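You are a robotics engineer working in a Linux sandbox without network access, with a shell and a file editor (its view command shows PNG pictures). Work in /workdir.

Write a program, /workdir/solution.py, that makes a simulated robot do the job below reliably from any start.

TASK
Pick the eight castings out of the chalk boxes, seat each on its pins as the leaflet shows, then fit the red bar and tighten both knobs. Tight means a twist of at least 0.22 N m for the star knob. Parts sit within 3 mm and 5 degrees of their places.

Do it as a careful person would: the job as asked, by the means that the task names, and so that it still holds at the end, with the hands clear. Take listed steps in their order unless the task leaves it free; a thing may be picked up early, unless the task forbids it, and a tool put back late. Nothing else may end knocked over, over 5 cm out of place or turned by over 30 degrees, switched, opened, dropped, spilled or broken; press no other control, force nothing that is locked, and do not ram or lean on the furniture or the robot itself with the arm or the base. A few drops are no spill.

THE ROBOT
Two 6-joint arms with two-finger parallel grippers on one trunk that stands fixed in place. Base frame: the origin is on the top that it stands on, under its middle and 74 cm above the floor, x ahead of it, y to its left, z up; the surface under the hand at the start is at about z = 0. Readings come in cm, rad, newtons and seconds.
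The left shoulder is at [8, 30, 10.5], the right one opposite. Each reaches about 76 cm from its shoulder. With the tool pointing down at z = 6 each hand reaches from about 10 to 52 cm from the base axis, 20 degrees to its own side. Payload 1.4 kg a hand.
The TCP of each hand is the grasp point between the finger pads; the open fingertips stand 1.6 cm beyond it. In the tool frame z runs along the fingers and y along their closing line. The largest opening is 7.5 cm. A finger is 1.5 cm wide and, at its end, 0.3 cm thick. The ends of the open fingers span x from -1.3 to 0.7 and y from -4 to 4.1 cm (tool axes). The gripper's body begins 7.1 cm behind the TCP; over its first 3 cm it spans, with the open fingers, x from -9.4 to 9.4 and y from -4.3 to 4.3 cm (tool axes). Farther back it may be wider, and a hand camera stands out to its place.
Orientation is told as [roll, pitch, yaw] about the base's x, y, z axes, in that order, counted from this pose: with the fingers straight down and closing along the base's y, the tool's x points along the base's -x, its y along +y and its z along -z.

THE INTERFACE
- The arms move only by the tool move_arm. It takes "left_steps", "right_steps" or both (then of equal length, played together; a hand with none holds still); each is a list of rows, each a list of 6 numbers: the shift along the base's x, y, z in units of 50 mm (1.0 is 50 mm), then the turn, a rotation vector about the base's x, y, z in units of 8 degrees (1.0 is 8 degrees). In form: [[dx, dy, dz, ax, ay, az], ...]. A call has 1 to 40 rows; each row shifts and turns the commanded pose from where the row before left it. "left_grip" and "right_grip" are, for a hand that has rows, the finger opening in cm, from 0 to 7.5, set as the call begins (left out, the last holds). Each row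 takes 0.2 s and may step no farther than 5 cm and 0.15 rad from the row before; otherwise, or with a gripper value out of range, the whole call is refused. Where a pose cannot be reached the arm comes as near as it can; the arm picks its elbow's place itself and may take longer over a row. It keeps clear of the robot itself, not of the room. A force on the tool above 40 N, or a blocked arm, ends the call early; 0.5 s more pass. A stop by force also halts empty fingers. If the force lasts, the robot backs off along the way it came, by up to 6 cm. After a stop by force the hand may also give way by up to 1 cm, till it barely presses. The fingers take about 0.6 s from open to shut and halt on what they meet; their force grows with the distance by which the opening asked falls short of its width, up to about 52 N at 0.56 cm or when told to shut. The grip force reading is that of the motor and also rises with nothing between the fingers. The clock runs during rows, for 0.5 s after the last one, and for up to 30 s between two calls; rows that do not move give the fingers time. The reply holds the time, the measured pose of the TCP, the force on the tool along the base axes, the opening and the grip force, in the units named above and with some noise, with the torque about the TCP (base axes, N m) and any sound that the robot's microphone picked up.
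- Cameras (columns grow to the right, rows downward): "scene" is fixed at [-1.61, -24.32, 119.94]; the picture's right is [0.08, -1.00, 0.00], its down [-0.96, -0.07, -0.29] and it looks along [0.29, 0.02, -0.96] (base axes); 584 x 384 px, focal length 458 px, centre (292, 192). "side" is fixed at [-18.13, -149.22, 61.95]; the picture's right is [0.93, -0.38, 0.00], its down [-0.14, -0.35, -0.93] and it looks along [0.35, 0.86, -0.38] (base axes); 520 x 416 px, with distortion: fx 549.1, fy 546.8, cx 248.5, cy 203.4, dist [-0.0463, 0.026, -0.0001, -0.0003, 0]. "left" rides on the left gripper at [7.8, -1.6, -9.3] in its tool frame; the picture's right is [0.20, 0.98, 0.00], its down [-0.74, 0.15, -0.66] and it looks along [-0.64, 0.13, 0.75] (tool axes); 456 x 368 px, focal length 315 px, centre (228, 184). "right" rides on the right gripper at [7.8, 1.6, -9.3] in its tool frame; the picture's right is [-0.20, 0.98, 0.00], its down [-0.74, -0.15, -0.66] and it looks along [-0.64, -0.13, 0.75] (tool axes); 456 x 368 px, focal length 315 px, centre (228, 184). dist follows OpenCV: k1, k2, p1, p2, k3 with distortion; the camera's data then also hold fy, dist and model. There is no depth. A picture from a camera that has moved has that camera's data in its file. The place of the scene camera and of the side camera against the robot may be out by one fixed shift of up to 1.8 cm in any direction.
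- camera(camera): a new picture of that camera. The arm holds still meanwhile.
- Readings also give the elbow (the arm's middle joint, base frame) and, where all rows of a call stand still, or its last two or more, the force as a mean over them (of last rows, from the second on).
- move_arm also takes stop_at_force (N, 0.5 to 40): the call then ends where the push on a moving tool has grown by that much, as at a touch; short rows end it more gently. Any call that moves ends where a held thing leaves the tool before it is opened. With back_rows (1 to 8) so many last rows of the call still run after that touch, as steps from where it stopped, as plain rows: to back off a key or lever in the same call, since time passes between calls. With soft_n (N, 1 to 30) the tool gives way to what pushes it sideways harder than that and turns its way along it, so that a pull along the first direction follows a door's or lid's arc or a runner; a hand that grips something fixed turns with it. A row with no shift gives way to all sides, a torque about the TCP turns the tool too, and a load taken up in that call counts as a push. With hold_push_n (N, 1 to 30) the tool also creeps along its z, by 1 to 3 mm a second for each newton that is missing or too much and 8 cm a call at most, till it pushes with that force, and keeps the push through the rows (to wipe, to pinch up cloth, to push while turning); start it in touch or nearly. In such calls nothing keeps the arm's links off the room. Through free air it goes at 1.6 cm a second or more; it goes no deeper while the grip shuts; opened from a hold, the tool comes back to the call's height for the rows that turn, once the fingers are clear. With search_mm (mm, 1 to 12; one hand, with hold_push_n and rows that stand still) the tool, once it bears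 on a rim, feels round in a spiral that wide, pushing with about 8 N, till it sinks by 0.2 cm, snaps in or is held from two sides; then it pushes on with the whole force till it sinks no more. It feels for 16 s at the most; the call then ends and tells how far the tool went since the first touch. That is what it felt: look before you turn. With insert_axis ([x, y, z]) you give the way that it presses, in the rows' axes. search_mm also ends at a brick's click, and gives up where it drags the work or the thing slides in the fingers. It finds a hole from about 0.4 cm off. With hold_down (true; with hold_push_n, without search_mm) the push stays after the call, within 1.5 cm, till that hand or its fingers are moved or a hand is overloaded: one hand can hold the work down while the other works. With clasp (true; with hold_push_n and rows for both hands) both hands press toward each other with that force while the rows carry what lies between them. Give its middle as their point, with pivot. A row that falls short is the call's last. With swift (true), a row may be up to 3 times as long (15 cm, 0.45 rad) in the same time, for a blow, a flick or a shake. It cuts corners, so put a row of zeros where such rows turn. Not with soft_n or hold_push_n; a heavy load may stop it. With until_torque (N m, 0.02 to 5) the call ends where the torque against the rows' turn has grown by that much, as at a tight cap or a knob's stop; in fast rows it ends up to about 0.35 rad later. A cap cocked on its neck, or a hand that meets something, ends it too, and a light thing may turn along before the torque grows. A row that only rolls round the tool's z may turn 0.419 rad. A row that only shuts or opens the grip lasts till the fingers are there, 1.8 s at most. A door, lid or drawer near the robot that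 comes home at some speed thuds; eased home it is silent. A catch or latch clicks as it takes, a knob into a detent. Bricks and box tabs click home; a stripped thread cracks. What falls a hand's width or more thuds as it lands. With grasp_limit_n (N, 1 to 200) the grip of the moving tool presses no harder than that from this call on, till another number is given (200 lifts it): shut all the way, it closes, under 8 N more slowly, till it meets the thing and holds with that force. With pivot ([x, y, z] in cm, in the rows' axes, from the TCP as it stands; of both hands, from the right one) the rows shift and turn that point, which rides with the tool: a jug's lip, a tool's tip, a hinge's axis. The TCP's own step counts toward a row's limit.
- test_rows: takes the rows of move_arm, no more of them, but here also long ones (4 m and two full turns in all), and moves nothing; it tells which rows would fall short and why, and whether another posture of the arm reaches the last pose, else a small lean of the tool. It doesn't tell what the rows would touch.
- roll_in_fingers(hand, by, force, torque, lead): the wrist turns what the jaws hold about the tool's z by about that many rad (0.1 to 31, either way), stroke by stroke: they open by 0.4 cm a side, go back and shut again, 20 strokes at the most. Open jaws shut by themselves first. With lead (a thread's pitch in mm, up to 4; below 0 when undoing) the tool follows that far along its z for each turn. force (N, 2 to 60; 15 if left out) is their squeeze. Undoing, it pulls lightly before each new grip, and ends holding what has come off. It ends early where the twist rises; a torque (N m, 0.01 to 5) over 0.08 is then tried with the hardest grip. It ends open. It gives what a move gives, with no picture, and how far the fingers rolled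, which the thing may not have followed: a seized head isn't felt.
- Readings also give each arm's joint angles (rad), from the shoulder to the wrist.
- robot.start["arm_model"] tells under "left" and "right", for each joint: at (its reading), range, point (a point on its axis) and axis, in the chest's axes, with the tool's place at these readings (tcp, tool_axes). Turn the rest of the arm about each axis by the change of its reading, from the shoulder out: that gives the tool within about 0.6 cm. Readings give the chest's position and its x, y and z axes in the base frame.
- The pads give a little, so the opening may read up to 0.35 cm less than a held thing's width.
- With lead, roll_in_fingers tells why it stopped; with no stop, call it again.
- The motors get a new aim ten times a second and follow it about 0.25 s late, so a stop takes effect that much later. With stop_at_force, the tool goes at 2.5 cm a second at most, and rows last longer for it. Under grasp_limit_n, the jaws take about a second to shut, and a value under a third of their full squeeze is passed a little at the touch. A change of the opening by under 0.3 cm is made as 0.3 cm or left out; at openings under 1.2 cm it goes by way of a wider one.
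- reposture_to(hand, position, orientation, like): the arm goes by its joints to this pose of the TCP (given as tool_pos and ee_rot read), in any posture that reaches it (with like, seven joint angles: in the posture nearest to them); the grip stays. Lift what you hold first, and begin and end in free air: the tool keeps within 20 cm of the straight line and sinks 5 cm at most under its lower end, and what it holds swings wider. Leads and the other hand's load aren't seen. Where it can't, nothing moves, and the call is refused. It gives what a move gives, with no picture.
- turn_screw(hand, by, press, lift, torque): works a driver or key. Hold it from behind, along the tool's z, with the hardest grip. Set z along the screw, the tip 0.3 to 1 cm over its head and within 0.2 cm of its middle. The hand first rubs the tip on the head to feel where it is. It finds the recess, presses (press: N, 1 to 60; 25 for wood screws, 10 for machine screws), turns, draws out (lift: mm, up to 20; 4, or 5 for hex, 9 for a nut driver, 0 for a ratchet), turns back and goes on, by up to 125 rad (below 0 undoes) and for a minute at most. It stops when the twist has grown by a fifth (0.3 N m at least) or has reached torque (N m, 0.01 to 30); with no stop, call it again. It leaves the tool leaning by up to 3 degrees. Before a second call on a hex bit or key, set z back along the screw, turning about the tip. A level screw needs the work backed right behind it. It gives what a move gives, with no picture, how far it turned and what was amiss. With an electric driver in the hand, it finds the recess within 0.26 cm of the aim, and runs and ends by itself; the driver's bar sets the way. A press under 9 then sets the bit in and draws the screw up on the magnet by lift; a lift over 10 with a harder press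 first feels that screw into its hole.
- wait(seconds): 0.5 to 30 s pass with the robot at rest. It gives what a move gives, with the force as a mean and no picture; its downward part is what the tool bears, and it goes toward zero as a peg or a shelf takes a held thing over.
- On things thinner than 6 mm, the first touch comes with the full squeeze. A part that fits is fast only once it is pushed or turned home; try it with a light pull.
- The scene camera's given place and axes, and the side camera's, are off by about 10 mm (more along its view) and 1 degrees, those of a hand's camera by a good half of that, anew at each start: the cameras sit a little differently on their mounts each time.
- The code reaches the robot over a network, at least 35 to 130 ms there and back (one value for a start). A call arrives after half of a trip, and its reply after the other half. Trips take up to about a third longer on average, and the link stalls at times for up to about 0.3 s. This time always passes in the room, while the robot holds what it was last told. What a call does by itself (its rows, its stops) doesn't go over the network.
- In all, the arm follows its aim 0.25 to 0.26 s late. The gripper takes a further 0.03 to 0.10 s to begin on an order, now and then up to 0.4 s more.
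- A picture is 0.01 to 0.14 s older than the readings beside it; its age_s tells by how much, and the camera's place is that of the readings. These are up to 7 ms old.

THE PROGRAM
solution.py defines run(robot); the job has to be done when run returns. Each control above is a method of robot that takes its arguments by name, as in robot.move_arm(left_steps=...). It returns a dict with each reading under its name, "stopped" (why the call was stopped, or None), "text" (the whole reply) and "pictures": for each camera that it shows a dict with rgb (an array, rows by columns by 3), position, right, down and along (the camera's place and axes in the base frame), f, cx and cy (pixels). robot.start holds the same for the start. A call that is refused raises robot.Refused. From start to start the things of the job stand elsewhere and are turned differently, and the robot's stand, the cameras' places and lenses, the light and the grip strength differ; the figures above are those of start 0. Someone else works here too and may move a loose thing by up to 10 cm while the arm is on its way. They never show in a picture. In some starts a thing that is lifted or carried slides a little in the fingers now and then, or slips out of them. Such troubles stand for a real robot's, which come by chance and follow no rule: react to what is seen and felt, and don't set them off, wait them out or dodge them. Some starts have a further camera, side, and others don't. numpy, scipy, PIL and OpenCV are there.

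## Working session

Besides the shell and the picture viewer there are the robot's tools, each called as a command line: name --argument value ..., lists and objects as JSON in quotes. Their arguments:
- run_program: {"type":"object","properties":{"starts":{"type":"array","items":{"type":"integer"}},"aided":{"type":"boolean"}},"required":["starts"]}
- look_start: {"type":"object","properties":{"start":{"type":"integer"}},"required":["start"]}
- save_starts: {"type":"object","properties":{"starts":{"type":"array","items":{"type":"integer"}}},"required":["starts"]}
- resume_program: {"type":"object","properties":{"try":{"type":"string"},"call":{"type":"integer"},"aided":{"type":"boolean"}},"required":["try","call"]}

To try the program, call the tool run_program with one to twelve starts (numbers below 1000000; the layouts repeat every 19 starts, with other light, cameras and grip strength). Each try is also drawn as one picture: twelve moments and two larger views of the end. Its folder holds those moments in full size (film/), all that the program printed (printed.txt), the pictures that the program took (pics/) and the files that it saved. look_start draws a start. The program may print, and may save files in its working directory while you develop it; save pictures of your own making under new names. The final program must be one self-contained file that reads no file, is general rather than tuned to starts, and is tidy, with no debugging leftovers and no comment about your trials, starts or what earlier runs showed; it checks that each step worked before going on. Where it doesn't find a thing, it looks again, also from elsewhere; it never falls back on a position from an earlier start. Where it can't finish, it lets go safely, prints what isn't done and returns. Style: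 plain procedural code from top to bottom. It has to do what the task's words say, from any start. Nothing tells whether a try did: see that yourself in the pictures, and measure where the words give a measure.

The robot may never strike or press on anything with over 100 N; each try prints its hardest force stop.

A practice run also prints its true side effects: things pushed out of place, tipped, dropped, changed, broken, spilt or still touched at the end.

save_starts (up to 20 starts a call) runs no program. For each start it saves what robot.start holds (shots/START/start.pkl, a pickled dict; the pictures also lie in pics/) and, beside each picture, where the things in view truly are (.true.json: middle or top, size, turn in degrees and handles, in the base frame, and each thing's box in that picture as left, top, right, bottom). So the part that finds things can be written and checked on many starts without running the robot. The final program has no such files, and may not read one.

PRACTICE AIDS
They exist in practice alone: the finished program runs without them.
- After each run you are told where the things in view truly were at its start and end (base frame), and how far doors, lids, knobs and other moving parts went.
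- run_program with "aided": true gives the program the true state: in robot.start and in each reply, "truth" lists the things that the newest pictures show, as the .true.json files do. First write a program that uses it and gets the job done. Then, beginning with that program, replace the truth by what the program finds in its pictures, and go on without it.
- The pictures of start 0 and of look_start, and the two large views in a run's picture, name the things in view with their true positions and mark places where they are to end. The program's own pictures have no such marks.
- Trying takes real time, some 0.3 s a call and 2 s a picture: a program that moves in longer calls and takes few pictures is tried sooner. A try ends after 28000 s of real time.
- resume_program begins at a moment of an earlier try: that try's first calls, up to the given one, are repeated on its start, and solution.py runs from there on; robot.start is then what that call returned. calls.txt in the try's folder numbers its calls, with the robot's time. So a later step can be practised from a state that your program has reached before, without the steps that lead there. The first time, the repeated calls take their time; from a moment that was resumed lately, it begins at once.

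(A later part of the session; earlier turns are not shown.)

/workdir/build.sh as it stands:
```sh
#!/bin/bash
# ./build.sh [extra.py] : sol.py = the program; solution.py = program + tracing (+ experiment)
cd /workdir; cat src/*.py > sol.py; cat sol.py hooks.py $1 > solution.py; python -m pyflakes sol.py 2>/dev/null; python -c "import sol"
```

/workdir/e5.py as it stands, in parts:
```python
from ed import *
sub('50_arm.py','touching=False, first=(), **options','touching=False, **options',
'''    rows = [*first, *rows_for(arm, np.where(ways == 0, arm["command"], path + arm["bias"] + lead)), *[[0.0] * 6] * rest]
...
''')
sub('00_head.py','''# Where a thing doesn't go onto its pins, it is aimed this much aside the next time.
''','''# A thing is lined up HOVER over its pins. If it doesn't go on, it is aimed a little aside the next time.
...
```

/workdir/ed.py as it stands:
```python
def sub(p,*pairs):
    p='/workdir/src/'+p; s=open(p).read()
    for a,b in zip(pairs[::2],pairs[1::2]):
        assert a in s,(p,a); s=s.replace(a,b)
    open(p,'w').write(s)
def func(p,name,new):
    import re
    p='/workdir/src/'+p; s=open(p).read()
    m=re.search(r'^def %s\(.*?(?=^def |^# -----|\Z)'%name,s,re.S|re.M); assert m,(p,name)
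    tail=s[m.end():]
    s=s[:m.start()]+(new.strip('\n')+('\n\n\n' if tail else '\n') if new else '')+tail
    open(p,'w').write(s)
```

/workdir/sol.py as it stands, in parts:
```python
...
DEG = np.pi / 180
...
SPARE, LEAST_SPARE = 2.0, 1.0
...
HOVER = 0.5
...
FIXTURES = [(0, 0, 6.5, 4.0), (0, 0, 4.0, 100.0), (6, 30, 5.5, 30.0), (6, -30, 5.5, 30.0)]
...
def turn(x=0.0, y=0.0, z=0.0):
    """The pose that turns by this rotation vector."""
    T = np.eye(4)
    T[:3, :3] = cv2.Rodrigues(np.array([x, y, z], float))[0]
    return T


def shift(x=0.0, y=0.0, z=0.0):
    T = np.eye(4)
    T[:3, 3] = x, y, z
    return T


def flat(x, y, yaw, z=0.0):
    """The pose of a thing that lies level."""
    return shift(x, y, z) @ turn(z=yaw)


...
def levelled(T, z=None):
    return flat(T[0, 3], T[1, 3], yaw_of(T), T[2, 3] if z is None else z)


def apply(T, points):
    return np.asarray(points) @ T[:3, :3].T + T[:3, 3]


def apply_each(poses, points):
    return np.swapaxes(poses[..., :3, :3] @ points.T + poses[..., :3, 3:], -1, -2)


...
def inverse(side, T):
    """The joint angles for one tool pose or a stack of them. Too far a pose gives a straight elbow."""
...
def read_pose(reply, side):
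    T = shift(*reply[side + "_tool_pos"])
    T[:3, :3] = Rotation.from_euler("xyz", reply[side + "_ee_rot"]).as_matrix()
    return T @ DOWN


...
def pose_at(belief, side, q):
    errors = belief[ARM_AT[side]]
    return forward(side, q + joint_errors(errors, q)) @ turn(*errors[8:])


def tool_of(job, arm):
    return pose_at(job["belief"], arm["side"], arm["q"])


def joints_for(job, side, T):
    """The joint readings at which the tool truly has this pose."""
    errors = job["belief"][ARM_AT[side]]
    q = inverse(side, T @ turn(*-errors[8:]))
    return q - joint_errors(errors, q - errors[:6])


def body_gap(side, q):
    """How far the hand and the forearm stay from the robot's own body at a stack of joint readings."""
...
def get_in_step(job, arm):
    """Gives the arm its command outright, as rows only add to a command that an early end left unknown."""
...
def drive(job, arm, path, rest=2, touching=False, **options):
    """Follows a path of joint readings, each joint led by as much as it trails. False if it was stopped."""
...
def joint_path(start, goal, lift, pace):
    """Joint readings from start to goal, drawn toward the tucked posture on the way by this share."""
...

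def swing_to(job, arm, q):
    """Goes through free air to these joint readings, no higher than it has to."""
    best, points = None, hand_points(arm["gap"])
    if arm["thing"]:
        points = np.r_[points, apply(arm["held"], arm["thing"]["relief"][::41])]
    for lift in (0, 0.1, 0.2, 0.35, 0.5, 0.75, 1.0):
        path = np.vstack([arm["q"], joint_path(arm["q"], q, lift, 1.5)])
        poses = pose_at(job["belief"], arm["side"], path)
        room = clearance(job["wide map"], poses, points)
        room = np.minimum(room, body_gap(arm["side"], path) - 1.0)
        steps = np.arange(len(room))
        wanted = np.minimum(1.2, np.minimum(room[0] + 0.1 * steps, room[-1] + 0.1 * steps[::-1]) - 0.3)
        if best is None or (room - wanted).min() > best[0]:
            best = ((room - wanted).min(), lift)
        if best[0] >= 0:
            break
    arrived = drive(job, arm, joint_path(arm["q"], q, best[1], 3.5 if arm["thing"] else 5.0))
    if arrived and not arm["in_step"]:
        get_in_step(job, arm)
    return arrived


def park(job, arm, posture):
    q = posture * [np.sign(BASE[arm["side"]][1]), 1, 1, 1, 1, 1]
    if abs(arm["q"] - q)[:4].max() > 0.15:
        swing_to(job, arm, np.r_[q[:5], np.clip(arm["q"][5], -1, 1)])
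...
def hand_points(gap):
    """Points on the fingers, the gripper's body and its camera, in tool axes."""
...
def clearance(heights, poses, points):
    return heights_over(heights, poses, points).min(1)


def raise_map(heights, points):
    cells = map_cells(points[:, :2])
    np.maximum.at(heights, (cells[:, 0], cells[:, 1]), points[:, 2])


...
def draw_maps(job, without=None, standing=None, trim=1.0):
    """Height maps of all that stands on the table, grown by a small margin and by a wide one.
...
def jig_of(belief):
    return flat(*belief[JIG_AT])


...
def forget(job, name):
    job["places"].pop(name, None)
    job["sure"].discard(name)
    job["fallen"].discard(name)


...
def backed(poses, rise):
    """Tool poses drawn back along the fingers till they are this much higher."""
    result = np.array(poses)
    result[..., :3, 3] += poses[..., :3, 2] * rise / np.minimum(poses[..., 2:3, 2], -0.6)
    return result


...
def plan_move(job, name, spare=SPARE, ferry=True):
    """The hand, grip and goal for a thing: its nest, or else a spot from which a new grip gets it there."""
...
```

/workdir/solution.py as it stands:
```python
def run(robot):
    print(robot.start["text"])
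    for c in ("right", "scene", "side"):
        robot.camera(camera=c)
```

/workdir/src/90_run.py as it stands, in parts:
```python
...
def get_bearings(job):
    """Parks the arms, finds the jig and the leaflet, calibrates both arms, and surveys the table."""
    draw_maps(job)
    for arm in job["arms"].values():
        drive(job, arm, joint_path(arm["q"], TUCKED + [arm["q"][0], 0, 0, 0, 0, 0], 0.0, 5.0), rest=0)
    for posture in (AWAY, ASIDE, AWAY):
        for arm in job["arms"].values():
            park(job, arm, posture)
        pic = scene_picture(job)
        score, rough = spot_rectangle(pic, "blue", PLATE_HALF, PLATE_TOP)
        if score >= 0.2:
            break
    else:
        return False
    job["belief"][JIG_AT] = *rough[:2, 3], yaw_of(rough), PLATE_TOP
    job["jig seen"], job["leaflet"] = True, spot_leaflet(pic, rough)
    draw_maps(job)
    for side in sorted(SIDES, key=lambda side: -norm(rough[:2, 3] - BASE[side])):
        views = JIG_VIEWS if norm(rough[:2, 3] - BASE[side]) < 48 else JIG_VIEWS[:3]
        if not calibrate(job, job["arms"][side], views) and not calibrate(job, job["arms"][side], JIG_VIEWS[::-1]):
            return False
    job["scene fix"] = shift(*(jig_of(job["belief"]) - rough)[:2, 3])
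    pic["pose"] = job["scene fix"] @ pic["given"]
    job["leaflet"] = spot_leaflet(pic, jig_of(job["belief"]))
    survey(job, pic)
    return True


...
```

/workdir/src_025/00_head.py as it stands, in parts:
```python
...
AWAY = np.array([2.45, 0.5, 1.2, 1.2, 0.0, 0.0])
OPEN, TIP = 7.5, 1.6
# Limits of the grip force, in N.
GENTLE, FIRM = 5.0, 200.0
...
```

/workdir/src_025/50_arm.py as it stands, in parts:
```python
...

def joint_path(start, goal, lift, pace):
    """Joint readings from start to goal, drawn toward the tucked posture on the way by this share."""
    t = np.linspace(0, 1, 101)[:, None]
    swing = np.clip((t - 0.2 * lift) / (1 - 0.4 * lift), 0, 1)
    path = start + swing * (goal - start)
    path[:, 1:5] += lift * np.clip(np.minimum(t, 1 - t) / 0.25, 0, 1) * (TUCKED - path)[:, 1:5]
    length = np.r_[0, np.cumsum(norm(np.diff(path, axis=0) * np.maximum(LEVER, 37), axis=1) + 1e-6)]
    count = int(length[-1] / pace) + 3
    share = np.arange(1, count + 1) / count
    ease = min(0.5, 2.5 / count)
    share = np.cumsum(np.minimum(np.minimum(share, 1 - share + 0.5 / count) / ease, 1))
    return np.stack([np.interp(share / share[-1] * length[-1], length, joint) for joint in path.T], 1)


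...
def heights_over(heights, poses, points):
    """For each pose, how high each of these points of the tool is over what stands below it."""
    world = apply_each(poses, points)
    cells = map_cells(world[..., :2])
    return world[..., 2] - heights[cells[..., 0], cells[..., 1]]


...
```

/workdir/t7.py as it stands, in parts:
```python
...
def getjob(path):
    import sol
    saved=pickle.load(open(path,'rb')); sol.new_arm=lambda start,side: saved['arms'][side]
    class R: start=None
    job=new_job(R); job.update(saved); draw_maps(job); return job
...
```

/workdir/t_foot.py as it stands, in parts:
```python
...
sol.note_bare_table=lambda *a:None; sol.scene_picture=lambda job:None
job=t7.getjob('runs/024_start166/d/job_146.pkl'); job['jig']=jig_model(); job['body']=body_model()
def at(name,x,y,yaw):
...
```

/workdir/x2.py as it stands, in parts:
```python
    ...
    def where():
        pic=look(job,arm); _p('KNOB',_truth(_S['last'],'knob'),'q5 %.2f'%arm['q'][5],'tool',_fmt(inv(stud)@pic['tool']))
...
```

View /workdir/v/m.png

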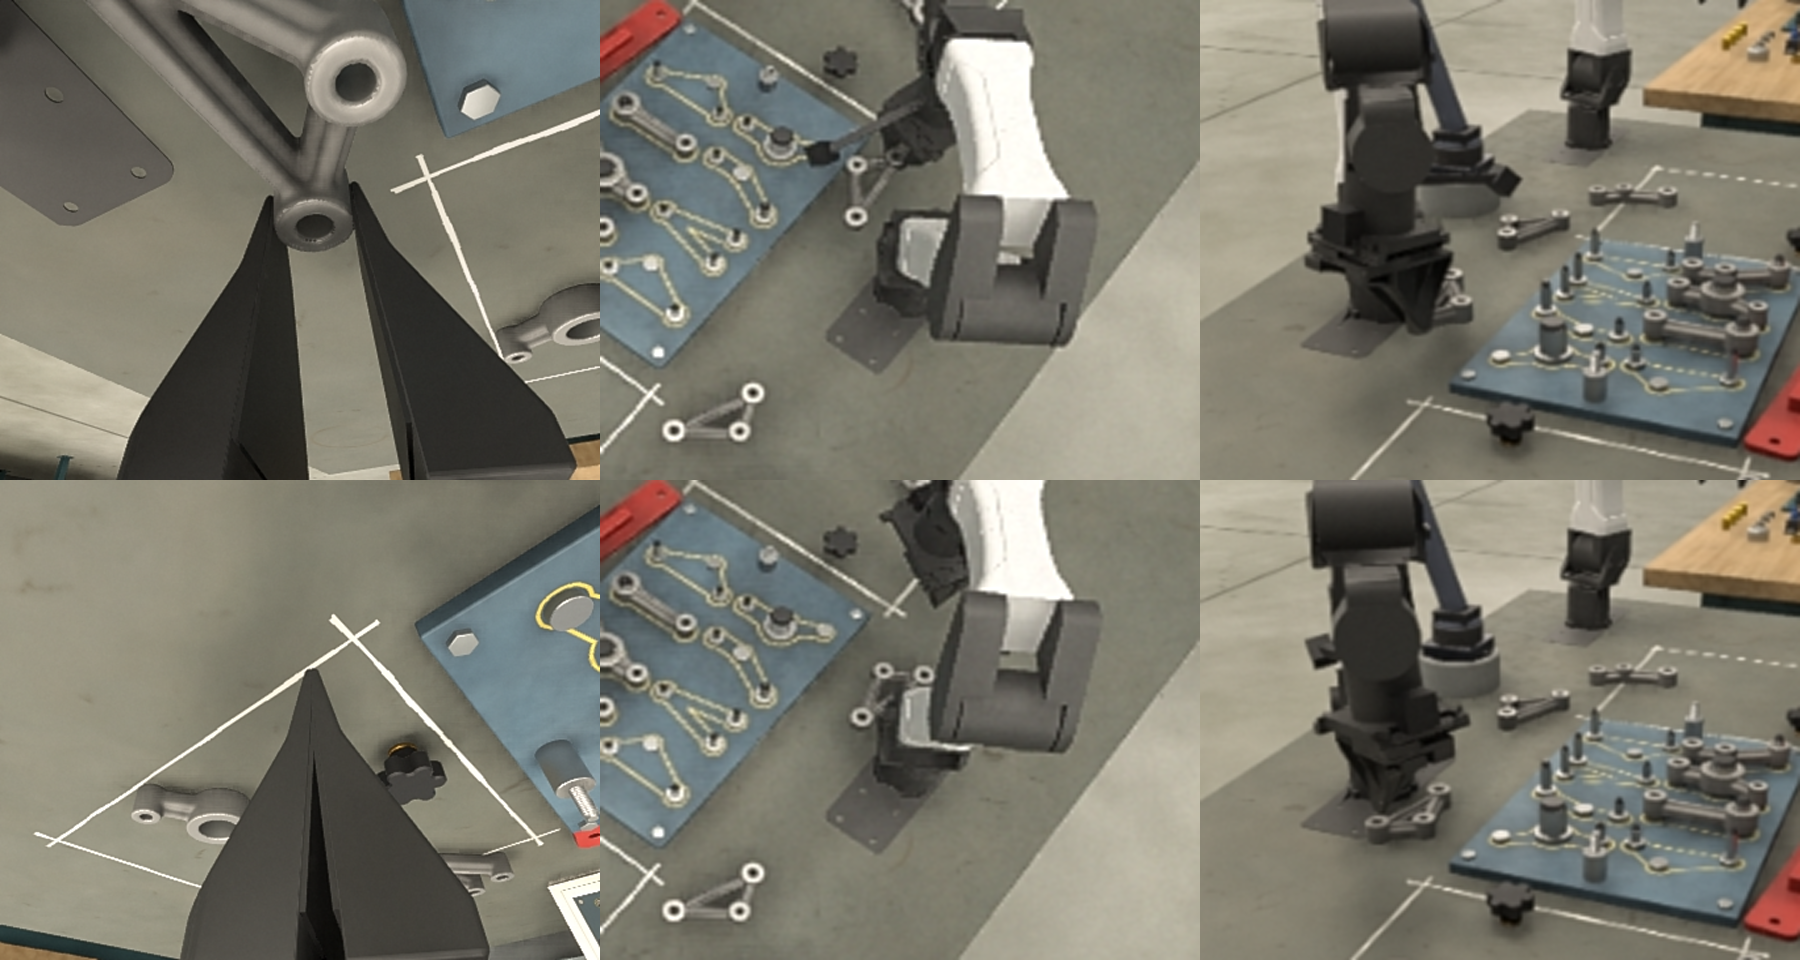

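```bash
cd /workdir; python - <<'E'
from ed import sub,func
func('50_arm.py','swing_to','''
def swing_to(job, arm, q):
    """Goes through free air to these joint readings, no higher than it has to.

    On the way the hand and its load come no closer to things below, or to the robot, than at either end.
    """
    best, points = None, hand_points(arm["gap"])
    if arm["thing"]:
        points = np.r_[points, apply(arm["held"], arm["thing"]["relief"][::41])]
    for lift in (0, 0.1, 0.2, 0.35, 0.5, 0.75, 1.0):
        path = np.vstack([arm["q"], joint_path(arm["q"], q, lift, 1.5)])
        poses, slope = pose_at(job["belief"], arm["side"], path), 0.1 * np.arange(len(path))
        rooms = np.array([np.maximum(clearance(job["wide map"], poses, points), -10.0),
                          body_gap(arm["side"], path) - 1.0, fixture_gap(poses, points)])
        wanted = np.minimum(1.2, np.minimum(rooms[:, :1] + slope, rooms[:, -1:] + slope[::-1]) - 0.3)
        lack = np.maximum(wanted - rooms, 0).max(1).sum()
        if best is None or lack < best[0]:
            best = (lack, lift)
        if not lack:
            break
    arrived = drive(job, arm, joint_path(arm["q"], q, best[1], 3.5 if arm["thing"] else 5.0))
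    if arrived and not arm["in_step"]:
        get_in_step(job, arm)
    return arrived
''')
sub('50_arm.py','''def raise_map(heights, points):
''','''def fixture_gap(poses, points):
    """For each pose, how far these points of the tool stay beside the robot's post and the feet of its arms."""
    xy = apply_each(poses, points)[..., :2]
    return np.min([norm(xy - (x, y), axis=-1).min(1) - radius for x, y, radius, z in FIXTURES[1:]], 0)


def raise_map(heights, points):
''')
E
./build.sh; cat > t_sw.py <<'E'
import sol,t7,sol_v25,glob,sys,pickle
from sol import *
np.set_printoptions(precision=2,suppress=True,linewidth=190)
sol.note_bare_table=lambda *a:None; sol.scene_picture=lambda job:None
got={}
def spy(mod):
    jp=mod.joint_path
    def f(a,b,lift,pace): got['lift']=lift; return jp(a,b,lift,pace)
    mod.joint_path=f
    def d(job,arm,path,**k): got['path']=path; return False
    mod.drive=d
spy(sol); spy(sol_v25)
def both(job,arm,goal,tag):
    o=[]
    for m in (sol_v25,sol):
        m.swing_to(job,arm,joints_for(job,arm['side'],goal)); path=np.vstack([arm['q'],got['path']]); poses=pose_at(job['belief'],arm['side'],path)
        pts=apply(arm['held'],arm['thing']['relief'][::41]) if arm['thing'] else hand_points(7.5)
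        g=fixture_gap(poses,pts); b=body_gap(arm['side'],path); c=clearance(job['close map'],poses,pts)
        o.append((got['lift'],g[0],g.min(),g[-1],b[0],b.min(),b[-1],c.min(),poses[:,2,3].max()))
    o=np.array(o)
    if o[0,0]!=o[1,0] or o[1,2]<1 : print(tag,o[0],'->',o[1],flush=True)
    else: print('.',end='',flush=True)
def one(job,name,tag):
    if name not in job['places']: return
    p=plan_move(job,name) or plan_move(job,name,LEAST_SPARE)
    if not p: return
    m=job['models'][name]; arm=job['arms'][p['side']]; place=levelled(job['places'][name],0.); g=m['grips'][p['grip']]
    draw_maps(job); arm['thing']=None; arm['gap']=7.5
    both(job,arm,backed(place@g,4.),tag+' empty '+name)
    forget(job,name); draw_maps(job)
    arm['q']=joints_for(job,p['side'],backed(place@g,4.)); arm['thing']=m; arm['held']=inv(g); arm['gap']=m['widths'][p['grip']]
    goal=backed(p['spot']@g,3.5) if p['spot'] is not None else jig_of(job['belief'])@shift(z=m['entry']+HOVER+1+m['weight'])@m['nest']@turn(z=p['turn'])@g
    both(job,arm,goal,tag+' carry '+name)
if len(sys.argv)<2:
    job=t7.getjob('runs/026_start280/d/job_68.pkl'); n='far caliper bracket'; job['places'][n]=flat(13.5,-36.5,93*DEG); one(job,n,'280')
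    for x,y,yaw in ((28,-55,170),(30,-58,200),(25,-55,230),(33,-52,260)):
        m=job['models'][n]; arm=job['arms']['right']; job['places'][n]=flat(13.5,-36.5,93*DEG)
        arm['q']=inverse('right',read_pose(dict(right_tool_pos=[13.92,-41.03,6.4],right_ee_rot=[0,-.216,-1.824]),'right'))
        arm['held']=inv(tool_of(job,arm))@shift(z=4.1)@job['places'][n]; forget(job,n); draw_maps(job)
        both(job,arm,backed(flat(x,y,yaw*DEG)@inv(arm['held']),3.5),'true')
else:
    for d in sys.argv[1:]:
        for l in open(d+'/log.txt',errors='ignore'):
            if 'CHECKPOINT install' in l:
                k=int(l.split()[0]); name=l.split('install')[1].strip()
                job=t7.getjob(d+'/d/job_%d.pkl'%k)
                if name not in job['done']: one(job,name,d[5:])
E
python t_sw.py
```

```text
280 empty far caliper bracket [  0.     9.26   0.39   0.39  14.92   2.12   2.12 -17.05  18.57] -> [  0.     9.26   0.39   0.39  14.92   2.12   2.12 -17.05  18.57]
280 carry far caliper bracket [  0.2    0.04  -1.05  13.11   2.12   1.84   5.47 -26.     8.71] -> [  0.5    0.04   0.04  13.11   2.12   2.12   5.47 -26.    12.81]
true [  0.     0.04   0.04  23.46   1.38   1.38  16.74 -25.9    8.63] -> [  0.35   0.04   0.04  23.46   1.38   1.38  16.74 -25.9   12.21]
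true [  0.     0.04   0.04  28.51   1.38   1.36  20.1  -25.9    9.25] -> [  0.35   0.04   0.04  28.51   1.38   1.38  20.1  -25.9   12.55]
true [  0.     0.04  -0.64  22.77   1.38  -0.08  16.74 -25.9    7.7 ] -> [  0.35   0.04   0.04  22.77   1.38   1.38  16.74 -25.9   11.68]
true [  0.     0.04  -0.78  26.44   1.38  -0.09  20.98 -25.9    8.23] -> [  0.5    0.04   0.04  26.44   1.38   1.38  20.98 -25.9   13.55]
```

```bash
cd /workdir; ls -d runs/02[234]_* | wc -l; (timeout 500 python t_sw.py runs/024_start15[7-9] runs/024_start16[0-3] runs/023_start14[5-7] > /tmp/a.txt 2>&1 &) ; timeout 500 python t_sw.py runs/024_start16[4-8] runs/023_start15[0-5] > /tmp/b.txt 2>&1; sleep 20; cat /tmp/a.txt /tmp/b.txt | sed 's/^\.*//' | sed 's/  */ /g' | cut -c1-200 | head -70; cat /tmp/a.txt /tmp/b.txt | grep -o '^\.*' | tr -d '\n' | wc -c
```

```text
36
024_start158 empty drop link [ 0.1 9.93 2.93 2.93 15.66 1.13 1.13 3.39 19.02] -> [ 0.2 9.93 2.9 2.93 15.66 1.13 1.13 4.09 19.02]
024_start166 empty far caliper bracket [ 0. 13.26 0.23 0.23 13.28 0.88 0.88 -17.05 8.64] -> [ 0.2 13.26 0.23 0.23 13.28 0.88 0.88 -17.05 10.62]
206
```

```bash
cd /workdir; cat > t_sw2.py <<'E'
import sys; seed,N=int(sys.argv[1]),int(sys.argv[2]); sys.argv=sys.argv[:1]+['runs/none'][:0]+['']
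src=open('t_sw.py').read().split("if len(sys.argv)<2")[0].replace("if o[0,0]!=o[1,0] or o[1,2]<1 :","if o[1,2]<min(0.5,o[1,1]-.3,o[1,3]-.3) or o[1,5]<min(.8,o[1,4]-.3,o[1,6]-.3) or o[0,2]<min(0.5,o[1,1]-.3,o[1,3]-.3):"); exec(src)
rng=np.random.default_rng(seed); k=0
paths=['runs/024_start166/d/job_146.pkl','runs/026_start280/d/job_68.pkl',sorted(glob.glob('runs/024_start160/d/job_*.pkl'))[0],sorted(glob.glob('runs/024_start158/d/job_*.pkl'))[0]]
for path in paths:
  job=t7.getjob(path); keep=dict(job['places']); k=0; arms={s:dict(a) for s,a in job['arms'].items()}
  while k<N:
    name=rng.choice(list(NESTS)); r,a=rng.uniform(9,17),rng.uniform(-1.7,1.7); c=[(6,-30),(6,30),(0,0)][rng.integers(3)]
    T=flat(c[0]+r*np.cos(a),c[1]+r*np.sin(a),rng.uniform(0,6.28)); job['done'].discard(name)
    job['places']={m:U for m,U in keep.items() if m!=name}; draw_maps(job); P=apply(T,job['models'][name]['relief'][::7])
    if clearance(job['wide map'],T[None],job['models'][name]['relief'][::7]*[1,1,0])[0]<-.1 or (abs(abs(P[:,:2])-[6,30])<FOOT_PLATE).all(1).any() or P[:,0].min()<2: continue
    k+=1; job['places'][name]=T; job['arms']={s:dict(a) for s,a in arms.items()}; one(job,name,'%s r%.0f a%.0f'%(c,r,a/DEG))
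E
(timeout 500 python t_sw2.py 1 20 > /tmp/a.txt 2>&1 &) ; timeout 500 python t_sw2.py 2 20 > /tmp/b.txt 2>&1; sleep 15; cat /tmp/a.txt /tmp/b.txt | sed 's/^\.*//' | sed 's/  */ /g' | cut -c1-200 | head -50; cat /tmp/a.txt /tmp/b.txt | grep -o '^\.*' | tr -d '\n' | wc -c
```

```text
(6, 30) r15 a22 empty far caliper bracket [ 0. 15.03 0.23 1.62 20.25 1.63 1.86 -11.17 20.06] -> [ 0.2 15.03 1.62 1.62 20.25 1.86 1.86 4.39 20.06]
(0, 0) r15 a57 carry far hub carrier [ 0.75 6.32 2.14 11.79 1.95 -2.58 5.13 3.5 16.5 ] -> [ 0. 6.32 3.4 11.79 1.95 -1.99 5.13 2. 7.06]
(0, 0) r14 a60 empty far hub carrier [ 1. 15.03 -2.94 2.33 20.25 -3.82 0.87 -82.21 20.06] -> [ 0. 15.03 1.57 2.33 20.25 0.5 0.87 3.56 20.06]
(0, 0) r15 a59 empty near caliper bracket [ 0.75 2.18 -1.41 1.38 1.77 -0.12 2.68 -82.26 17.73] -> [ 0. 2.18 -0.93 1.38 1.77 0.93 2.68 -86.78 15.55]
(0, 0) r12 a38 carry far hub carrier [ 1. 4.24 2.15 20.93 1.72 -4.56 17.78 1.65 19.63] -> [ 0. 4.24 3.4 20.93 1.72 -1.75 17.78 -1.51 8.55]
(0, 0) r16 a42 empty near steering arm [ 0.5 2.18 0.08 5.23 1.77 1.34 3.48 -76.27 16.93] -> [ 0.35 2.18 0.13 5.23 1.77 1.54 3.48 -77.28 16.27]
(0, 0) r13 a56 empty near steering arm [ 0.5 2.18 -0.87 0.38 1.77 0.91 2.1 -87.05 16.61] -> [ 0.1 2.18 -0.2 0.38 1.77 1.24 2.1 -87.05 15.55]
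(0, 0) r15 a-61 empty near hub carrier [ 0. 15.63 2.12 2.27 15.28 0.59 0.91 1.84 8.38] -> [ 0. 15.63 2.12 2.27 15.28 0.59 0.91 1.84 8.38]
(0, 0) r16 a57 carry near steering arm [ 0.2 9.32 1.8 13.95 4.63 -2.65 6.61 1.65 11.07] -> [ 0. 9.32 2.2 13.95 4.63 -2.12 6.61 1.04 9.27]
(6, 30) r13 a-35 empty near steering arm [ 0. 15.01 -0. 1.24 19.63 2.48 2.48 -13.86 19.52] -> [ 0.2 15.01 1.24 1.24 19.63 2.48 2.48 4.4 19.52]
(6, 30) r16 a-64 empty far caliper bracket [ 0.75 2.18 -1.42 3.08 1.77 -0.37 4.19 -78.62 17.68] -> [ 0.1 2.18 0.89 3.08 1.77 1.77 4.19 4.4 15.55]
(0, 0) r15 a42 empty near steering arm [ 0.75 2.18 -1.32 3. 1.77 -0.24 2.92 -77.92 17.83] -> [ 0.35 2.18 0.43 3. 1.77 1.5 2.92 4.4 16.21]
(6, 30) r11 a-24 empty drop link [ 0. 15.97 -0.2 1.11 20.15 0.67 0.67 -13.65 19.18] -> [ 0.35 15.97 1.11 1.11 20.15 0.67 0.67 4.4 19.18]
(0, 0) r15 a46 empty near steering arm [ 0.75 15.63 -3.86 1.9 15.28 -5.31 1.16 -81.59 16.69] -> [ 0. 15.63 1.04 1.9 15.28 0.3 1.16 1.37 7.78]
(0, 0) r15 a46 carry near steering arm [ 0.35 5.63 4.92 13.62 1.16 -2.12 9.91 1.65 12.63] -> [ 0. 5.63 5.63 13.62 1.16 -0.44 9.91 1.65 9.13]
(0, 0) r13 a53 empty far caliper bracket [ 1. 15.63 -3.69 2.55 15.28 -4.57 1.99 -80.49 19.55] -> [ 0. 15.63 1.82 2.55 15.28 1.1 1.99 1.38 7.78]
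(0, 0) r13 a-71 carry far steering arm [ 0.35 3.75 3.17 16.66 0.35 -0.05 5.94 1.55 9.5 ] -> [ 0.35 3.75 3.17 16.66 0.35 -0.05 5.94 1.55 9.5 ]
301
```

```bash
cd /workdir; python - <<'E'
from ed import sub,func
sub('50_arm.py','''def joint_path(start, goal, lift, pace):
    """Joint readings from start to goal, drawn toward the tucked posture on the way by this share."""
''','''def joint_path(start, goal, pace, lift=0.0, lag=0.0):
    """Joint readings from start to goal, drawn toward the tucked posture on the way by the share lift.

    The hand's roll waits for the share lag of the way; with a lag below 0 it is done that much sooner.
    """
''','''    path = start + swing * (goal - start)
''','''    path = start + swing * (goal - start)
    path[:, 5] = np.interp(swing[:, 0], [max(lag, 0), 1 + min(lag, 0)], [start[5], goal[5]])
''','''    for lift in (0, 0.1, 0.2, 0.35, 0.5, 0.75, 1.0):
        path = np.vstack([arm["q"], joint_path(arm["q"], q, lift, 1.5)])
''','''    for way in [(lift, lag) for lag in (0, 0.5, -0.5) for lift in (0, 0.1, 0.2, 0.35, 0.5, 0.75, 1.0)]:
        path = np.vstack([arm["q"], joint_path(arm["q"], q, 1.5, *way)])
''','best = (lack, lift)','best = (lack, way)','joint_path(arm["q"], q, best[1], 3.5 if arm["thing"] else 5.0)','joint_path(arm["q"], q, 3.5 if arm["thing"] else 5.0, *best[1])')
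sub('90_run.py','0, 0, 0, 0, 0], 0.0, 5.0)','0, 0, 0, 0, 0], 5.0)')
s=open('t_sw.py').read()
s=s.replace("def f(a,b,lift,pace): got['lift']=lift; return jp(a,b,lift,pace)","def f(a,b,*c): got['lift']=c[0] if mod is sol_v25 else c[1]+20*c[2]; return jp(a,b,*c)")
open('t_sw.py','w').write(s)
E
grep -n "joint_path" src/*.py x4.py hooks.py | cut -c1-160; ./build.sh; (timeout 500 python t_sw2.py 1 20 > /tmp/a.txt 2>&1 &) ; timeout 500 python t_sw2.py 2 20 > /tmp/b.txt 2>&1; sleep 15; cat /tmp/a.txt /tmp/b.txt | sed 's/^\.*//' | sed 's/  */ /g' | cut -c1-200 | head -50; cat /tmp/a.txt /tmp/b.txt | grep -o '^\.*' | tr -d '\n' | wc -c
```

```text
src/50_arm.py:180:def joint_path(start, goal, pace, lift=0.0, lag=0.0):
src/50_arm.py:207:        path = np.vstack([arm["q"], joint_path(arm["q"], q, 1.5, *way)])
src/50_arm.py:217:    arrived = drive(job, arm, joint_path(arm["q"], q, 3.5 if arm["thing"] else 5.0, *best[1]))
src/90_run.py:19:        drive(job, arm, joint_path(arm["q"], TUCKED + [arm["q"][0], 0, 0, 0, 0, 0], 5.0), rest=0)
(6, 30) r15 a22 empty far caliper bracket [ 0. 15.03 0.23 1.62 20.25 1.63 1.86 -11.17 20.06] -> [ 0.2 15.03 1.62 1.62 20.25 1.86 1.86 4.39 20.06]
(0, 0) r15 a57 carry far hub carrier [ 0.75 6.32 2.14 11.79 1.95 -2.58 5.13 3.5 16.5 ] -> [10. 6.32 5.37 11.79 1.95 -0.57 5.13 1.75 7.18]
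(0, 0) r14 a60 empty far hub carrier [ 1. 15.03 -2.94 2.33 20.25 -3.82 0.87 -82.21 20.06] -> [10. 15.03 1.78 2.33 20.25 0.68 0.87 3.52 20.06]
(0, 0) r15 a59 empty near caliper bracket [ 0.75 2.18 -1.41 1.38 1.77 -0.12 2.68 -82.26 17.73] -> [ 10. 2.18 -0.08 1.38 1.77 1.45 2.68 -85.34 15.55]
(0, 0) r16 a42 empty near steering arm [ 0.5 2.18 0.08 5.23 1.77 1.34 3.48 -76.27 16.93] -> [-9.8 2.18 0.76 5.23 1.77 1.4 3.48 4.39 15.75]
(0, 0) r13 a56 empty near steering arm [ 0.5 2.18 -0.87 0.38 1.77 0.91 2.1 -87.05 16.61] -> [ 0.1 2.18 -0.2 0.38 1.77 1.24 2.1 -87.05 15.55]
(0, 0) r15 a-61 empty near hub carrier [ 0. 15.63 2.12 2.27 15.28 0.59 0.91 1.84 8.38] -> [-10. 15.63 2.01 2.27 15.28 0.54 0.91 1.67 8.43]
(0, 0) r16 a57 carry near steering arm [ 0.2 9.32 1.8 13.95 4.63 -2.65 6.61 1.65 11.07] -> [-10. 9.32 3.06 13.95 4.63 -0.82 6.61 -0.1 9.37]
(6, 30) r13 a-35 empty near steering arm [ 0. 15.01 -0. 1.24 19.63 2.48 2.48 -13.86 19.52] -> [ 0.2 15.01 1.24 1.24 19.63 2.48 2.48 4.4 19.52]
(6, 30) r16 a-64 empty far caliper bracket [ 0.75 2.18 -1.42 3.08 1.77 -0.37 4.19 -78.62 17.68] -> [10.2 2.18 0.9 3.08 1.77 1.77 4.19 4.4 15.6 ]
(0, 0) r15 a42 empty near steering arm [ 0.75 2.18 -1.32 3. 1.77 -0.24 2.92 -77.92 17.83] -> [-9.65 2.18 0.46 3. 1.77 1.49 2.92 4.4 16.21]
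(6, 30) r11 a-24 empty drop link [ 0. 15.97 -0.2 1.11 20.15 0.67 0.67 -13.65 19.18] -> [ 0.35 15.97 1.11 1.11 20.15 0.67 0.67 4.4 19.18]
(0, 0) r15 a46 empty near steering arm [ 0.75 15.63 -3.86 1.9 15.28 -5.31 1.16 -81.59 16.69] -> [-9.9 15.63 1.72 1.9 15.28 0.94 1.16 1.67 8.82]
(0, 0) r15 a46 carry near steering arm [ 0.35 5.63 4.92 13.62 1.16 -2.12 9.91 1.65 12.63] -> [10. 5.63 5.63 13.62 1.16 0.21 9.91 1.65 9.14]
(0, 0) r13 a53 empty far caliper bracket [ 1. 15.63 -3.69 2.55 15.28 -4.57 1.99 -80.49 19.55] -> [-9.9 15.63 2.55 2.55 15.28 1.82 1.99 1.76 8.81]
(0, 0) r13 a-71 carry far steering arm [ 0.35 3.75 3.17 16.66 0.35 -0.05 5.94 1.55 9.5 ] -> [-9.65 3.75 3.18 16.66 0.35 -0.04 5.94 1.75 9.54]
302
```

```bash
cd /workdir; python - <<'E'
from ed import sub,func
sub('50_arm.py','''def joint_path(start, goal, pace, lift=0.0, lag=0.0):
''','''def joint_path(start, goal, pace, lift=0.0, joint=0, lag=0.0):
''','''    The hand's roll waits for the share lag of the way; with a lag below 0 it is done that much sooner.
''','''    One joint may wait for the share lag of the way; with a lag below 0 it is done that much sooner.
''','''    path[:, 5] = np.interp(swing[:, 0], [max(lag, 0), 1 + min(lag, 0)], [start[5], goal[5]])
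''','''    path[:, joint] = np.interp(swing[:, 0], [max(lag, 0), 1 + min(lag, 0)], [start[joint], goal[joint]])
''','length, joint) for joint in path.T], 1)','length, angles) for angles in path.T], 1)')
func('50_arm.py','swing_to','''
def swing_to(job, arm, q):
    """Goes through free air to these joint readings, no higher than it has to.

    On the way the hand and its load keep as clear of other things, and of the robot, as they are at either end.
    """
    best, points = None, hand_points(arm["gap"])
    if arm["thing"]:
        points = np.r_[points, apply(arm["held"], arm["thing"]["relief"][::41])]
    for way in WAYS:
        path = np.vstack([arm["q"], joint_path(arm["q"], q, 1.5, *way)])
        rooms = np.array([free_air(job, pose_at(job["belief"], arm["side"], path), points),
                          body_gap(arm["side"], path) - 1.0])
        slope = 0.1 * np.arange(len(path))
        wanted = np.minimum(1.2, np.minimum(rooms[:, :1] + slope, rooms[:, -1:] + slope[::-1]) - 0.3)
        lack = np.maximum(wanted - rooms, 0).max(1) @ (2, 1)
        if best is None or lack < best[0]:
            best = (lack, way)
        if not lack:
            break
    arrived = drive(job, arm, joint_path(arm["q"], q, 3.5 if arm["thing"] else 5.0, *best[1]))
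    if arrived and not arm["in_step"]:
        get_in_step(job, arm)
    return arrived
''')
func('50_arm.py','fixture_gap','''
def free_air(job, poses, points):
    """For each pose, how far these points of the tool stay over all things, or beside the robot's post and feet."""
    xy = apply_each(poses, points)[..., :2]
    beside = np.min([norm(xy - (x, y), axis=-1) - radius for x, y, radius, _ in FIXTURES[1:]], 0)
    return np.where(beside < 2.0, beside - 0.5, heights_over(job["wide map"], poses, points)).min(1)
''')
sub('00_head.py','''OPEN, TIP = 7.5, 1.6
''','''# Ways between two postures, plainest first: how far the arm draws in, and which joint lags by how much.
WAYS = [(lift, joint, lag) for joint, lag in ((0, 0), (0, -0.5), (0, 0.5), (5, 0.5), (5, -0.5))
        for lift in (0, 0.1, 0.2, 0.35, 0.5, 0.75, 1.0)]
OPEN, TIP = 7.5, 1.6
''')
s=open('t_sw.py').read()
s=s.replace("c[1]+20*c[2]","c[1]+10*(c[3]!=0)+10*(c[3]<0)+100*(c[2]==5)")
s=s.replace("got={}","got={}\ndef fixture_gap(poses,points):\n    xy=apply_each(poses,points)[...,:2]\n    return np.min([norm(xy-(x,y),axis=-1).min(1)-r for x,y,r,z in FIXTURES[1:]],0)")
open('t_sw.py','w').write(s)
E
./build.sh; python t_sw.py;  (timeout 500 python t_sw2.py 1 20 > /tmp/a.txt 2>&1 &) ; timeout 500 python t_sw2.py 2 20 > /tmp/b.txt 2>&1; sleep 15; cat /tmp/a.txt /tmp/b.txt | sed 's/^\.*//' | sed 's/  */ /g' | cut -c1-200 | head -50; cat /tmp/a.txt /tmp/b.txt | grep -o '^\.*' | tr -d '\n' | wc -c
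```

```text
280 empty far caliper bracket [  0.     9.26   0.39   0.39  14.92   2.12   2.12 -17.05  18.57] -> [  0.     9.26   0.39   0.39  14.92   2.12   2.12 -17.05  18.57]
280 carry far caliper bracket [  0.2    0.04  -1.05  13.11   2.12   1.84   5.47 -26.     8.71] -> [  0.5    0.04   0.04  13.11   2.12   2.12   5.47 -26.    12.81]
true [  0.     0.04   0.04  23.46   1.38   1.38  16.74 -25.9    8.63] -> [  0.     0.04   0.04  23.46   1.38   1.38  16.74 -25.9    8.63]
true [  0.     0.04   0.04  28.51   1.38   1.36  20.1  -25.9    9.25] -> [  0.1    0.04   0.04  28.51   1.38   1.38  20.1  -25.9   10.19]
true [  0.     0.04  -0.64  22.77   1.38  -0.08  16.74 -25.9    7.7 ] -> [  0.35   0.04   0.04  22.77   1.38   1.38  16.74 -25.9   11.68]
true [  0.     0.04  -0.78  26.44   1.38  -0.09  20.98 -25.9    8.23] -> [  0.35   0.04   0.04  26.44   1.38   1.38  20.98 -25.9   11.92]
(6, 30) r15 a22 empty far caliper bracket [ 0. 15.03 0.23 1.62 20.25 1.63 1.86 -11.17 20.06] -> [ 0.2 15.03 1.62 1.62 20.25 1.86 1.86 4.39 20.06]
(0, 0) r15 a57 carry far hub carrier [ 0.75 6.32 2.14 11.79 1.95 -2.58 5.13 3.5 16.5 ] -> [20. 6.32 5.94 11.79 1.95 0.09 5.13 2.22 7.06]
(0, 0) r14 a60 empty far hub carrier [ 1. 15.03 -2.94 2.33 20.25 -3.82 0.87 -82.21 20.06] -> [110. 15.03 1.78 2.33 20.25 0.68 0.87 3.52 20.06]
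(0, 0) r15 a59 empty near caliper bracket [ 0.75 2.18 -1.41 1.38 1.77 -0.12 2.68 -82.26 17.73] -> [ 20.35 2.18 0.17 1.38 1.77 1.77 2.68 -83.46 16.01]
(0, 0) r16 a42 empty near steering arm [ 0.5 2.18 0.08 5.23 1.77 1.34 3.48 -76.27 16.93] -> [20. 2.18 2.18 5.23 1.77 1.77 3.48 4.39 15.55]
(0, 0) r13 a56 empty near steering arm [ 0.5 2.18 -0.87 0.38 1.77 0.91 2.1 -87.05 16.61] -> [ 20.35 2.18 0.35 0.38 1.77 1.77 2.1 -87.05 15.99]
(0, 0) r16 a57 carry near steering arm [ 0.2 9.32 1.8 13.95 4.63 -2.65 6.61 1.65 11.07] -> [120. 9.32 3.06 13.95 4.63 -0.82 6.61 -0.1 9.37]
(6, 30) r13 a-35 empty near steering arm [ 0. 15.01 -0. 1.24 19.63 2.48 2.48 -13.86 19.52] -> [ 0.2 15.01 1.24 1.24 19.63 2.48 2.48 4.4 19.52]
(6, 30) r16 a-64 empty far caliper bracket [ 0.75 2.18 -1.42 3.08 1.77 -0.37 4.19 -78.62 17.68] -> [20. 2.18 1.83 3.08 1.77 1.77 4.19 4.4 15.55]
(0, 0) r15 a42 empty near steering arm [ 0.75 2.18 -1.32 3. 1.77 -0.24 2.92 -77.92 17.83] -> [20.35 2.18 1.4 3. 1.77 1.77 2.92 4.4 16.21]
(6, 30) r11 a-24 empty drop link [ 0. 15.97 -0.2 1.11 20.15 0.67 0.67 -13.65 19.18] -> [ 0.35 15.97 1.11 1.11 20.15 0.67 0.67 4.4 19.18]
(0, 0) r15 a46 empty near steering arm [ 0.75 15.63 -3.86 1.9 15.28 -5.31 1.16 -81.59 16.69] -> [120.1 15.63 1.72 1.9 15.28 0.94 1.16 1.67 8.82]
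(0, 0) r15 a46 carry near steering arm [ 0.35 5.63 4.92 13.62 1.16 -2.12 9.91 1.65 12.63] -> [20.1 5.63 5.63 13.62 1.16 0.51 9.91 1.65 10.11]
(0, 0) r13 a53 empty far caliper bracket [ 1. 15.63 -3.69 2.55 15.28 -4.57 1.99 -80.49 19.55] -> [120.1 15.63 2.55 2.55 15.28 1.82 1.99 1.76 8.81]
(0, 0) r13 a-71 carry far steering arm [ 0.35 3.75 3.17 16.66 0.35 -0.05 5.94 1.55 9.5 ] -> [120.35 3.75 3.18 16.66 0.35 -0.04 5.94 1.75 9.54]
303
```

```bash
cd /workdir; (timeout 500 python t_sw.py runs/024_start15[7-9] runs/024_start16[0-3] runs/023_start14[5-7] > /tmp/a.txt 2>&1 &) ; timeout 500 python t_sw.py runs/024_start16[4-8] runs/023_start15[0-5] > /tmp/b.txt 2>&1; sleep 10; cat /tmp/a.txt /tmp/b.txt | sed 's/^\.*//' | sed 's/  */ /g' | cut -c1-200 | head -30; cat /tmp/a.txt /tmp/b.txt | grep -o '^\.*' | tr -d '\n' | wc -c; ./build.sh; tail -15 solution.py; awk 'length>120' sol.py; cp sol.py sol_v32.py; rm -rf src_032; cp -r src src_032; cat sm.sh
```

```text
024_start158 empty drop link [ 0.1 9.93 2.93 2.93 15.66 1.13 1.13 3.39 19.02] -> [ 0.2 9.93 2.9 2.93 15.66 1.13 1.13 4.09 19.02]
024_start159 carry far hub carrier [ 0.5 9.99 9.99 29.36 4.03 4.03 19.82 1.65 14.51] -> [120.1 9.99 9.99 29.36 4.03 4.03 19.82 1.65 10.31]
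024_start160 empty left knob [ 0. 3.34 3.09 10.1 2.26 2.17 9.15 5.05 14.23] -> [20. 3.34 3.27 10.1 2.26 2.26 9.15 5.05 14.23]
024_start164 carry near hub carrier [ 0.1 4.74 4.74 11.24 2.65 2.65 6.91 2.51 7.97] -> [ 0. 4.74 4.74 11.24 2.65 2.65 6.91 3.5 7.05]
024_start166 empty far caliper bracket [ 0. 13.26 0.23 0.23 13.28 0.88 0.88 -17.05 8.64] -> [ 0. 13.26 0.23 0.23 13.28 0.88 0.88 -17.05 8.64]
024_start166 carry near caliper bracket [0. 6.12 5.4 9.99 2.66 0.03 8.53 3.5 5.95] -> [110. 6.12 6.12 9.99 2.66 2.66 8.53 3.5 5.95]
204
for _n in ('load_casting','install'): _checkpoint(_n)
def resumed(robot,path):
    job=new_job.__wrapped__(robot,path) if hasattr(new_job,'__wrapped__') else None
    return job
def load_job(robot,path):
    saved=_pk.load(open(path,'rb')); global new_arm
    keep=new_arm; new_arm=lambda start,side: saved['arms'][side]
    job=new_job(robot); new_arm=keep; job.update(saved); [(a.setdefault('in_step',True),a.setdefault('barred',False)) for a in job['arms'].values()]; draw_maps(job); _S['calls']=int(path.split('_')[-1][:-4]); return job
_run=run
def run(robot):
    t=_tm.time()
    try: (globals().get('experiment') or _run)(_Robot(robot))
    except Exception: print(_tb.format_exc()[-700:]); _p(_tb.format_exc())
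    _pk.dump(_S.get('moves'),open('d/moves.pkl','wb')); _p('END real',round(_tm.time()-t),'cpu',round(_tm.process_time()))
    _out.close()
#!/bin/bash
# sm.sh RUN START... : drop/recover summary
r=$1; shift
for s in "$@"; do echo "== $s"; grep -aE "DROPPED|recover|pics [0-9]|set_upright|STOPPED|Traceback|note_setback" runs/0${r}_start$s/log.txt | grep -v "torque grew" | sed -e 's/  */ /g' -e 's/; the commanded.*//' -e 's/skew=<[^>]*yaw \([-0-9.]*\) tilt \([0-9.]*\)>/sk\1,\2/' | cut -c1-${W:-170} | head -${N:-40}; done
```

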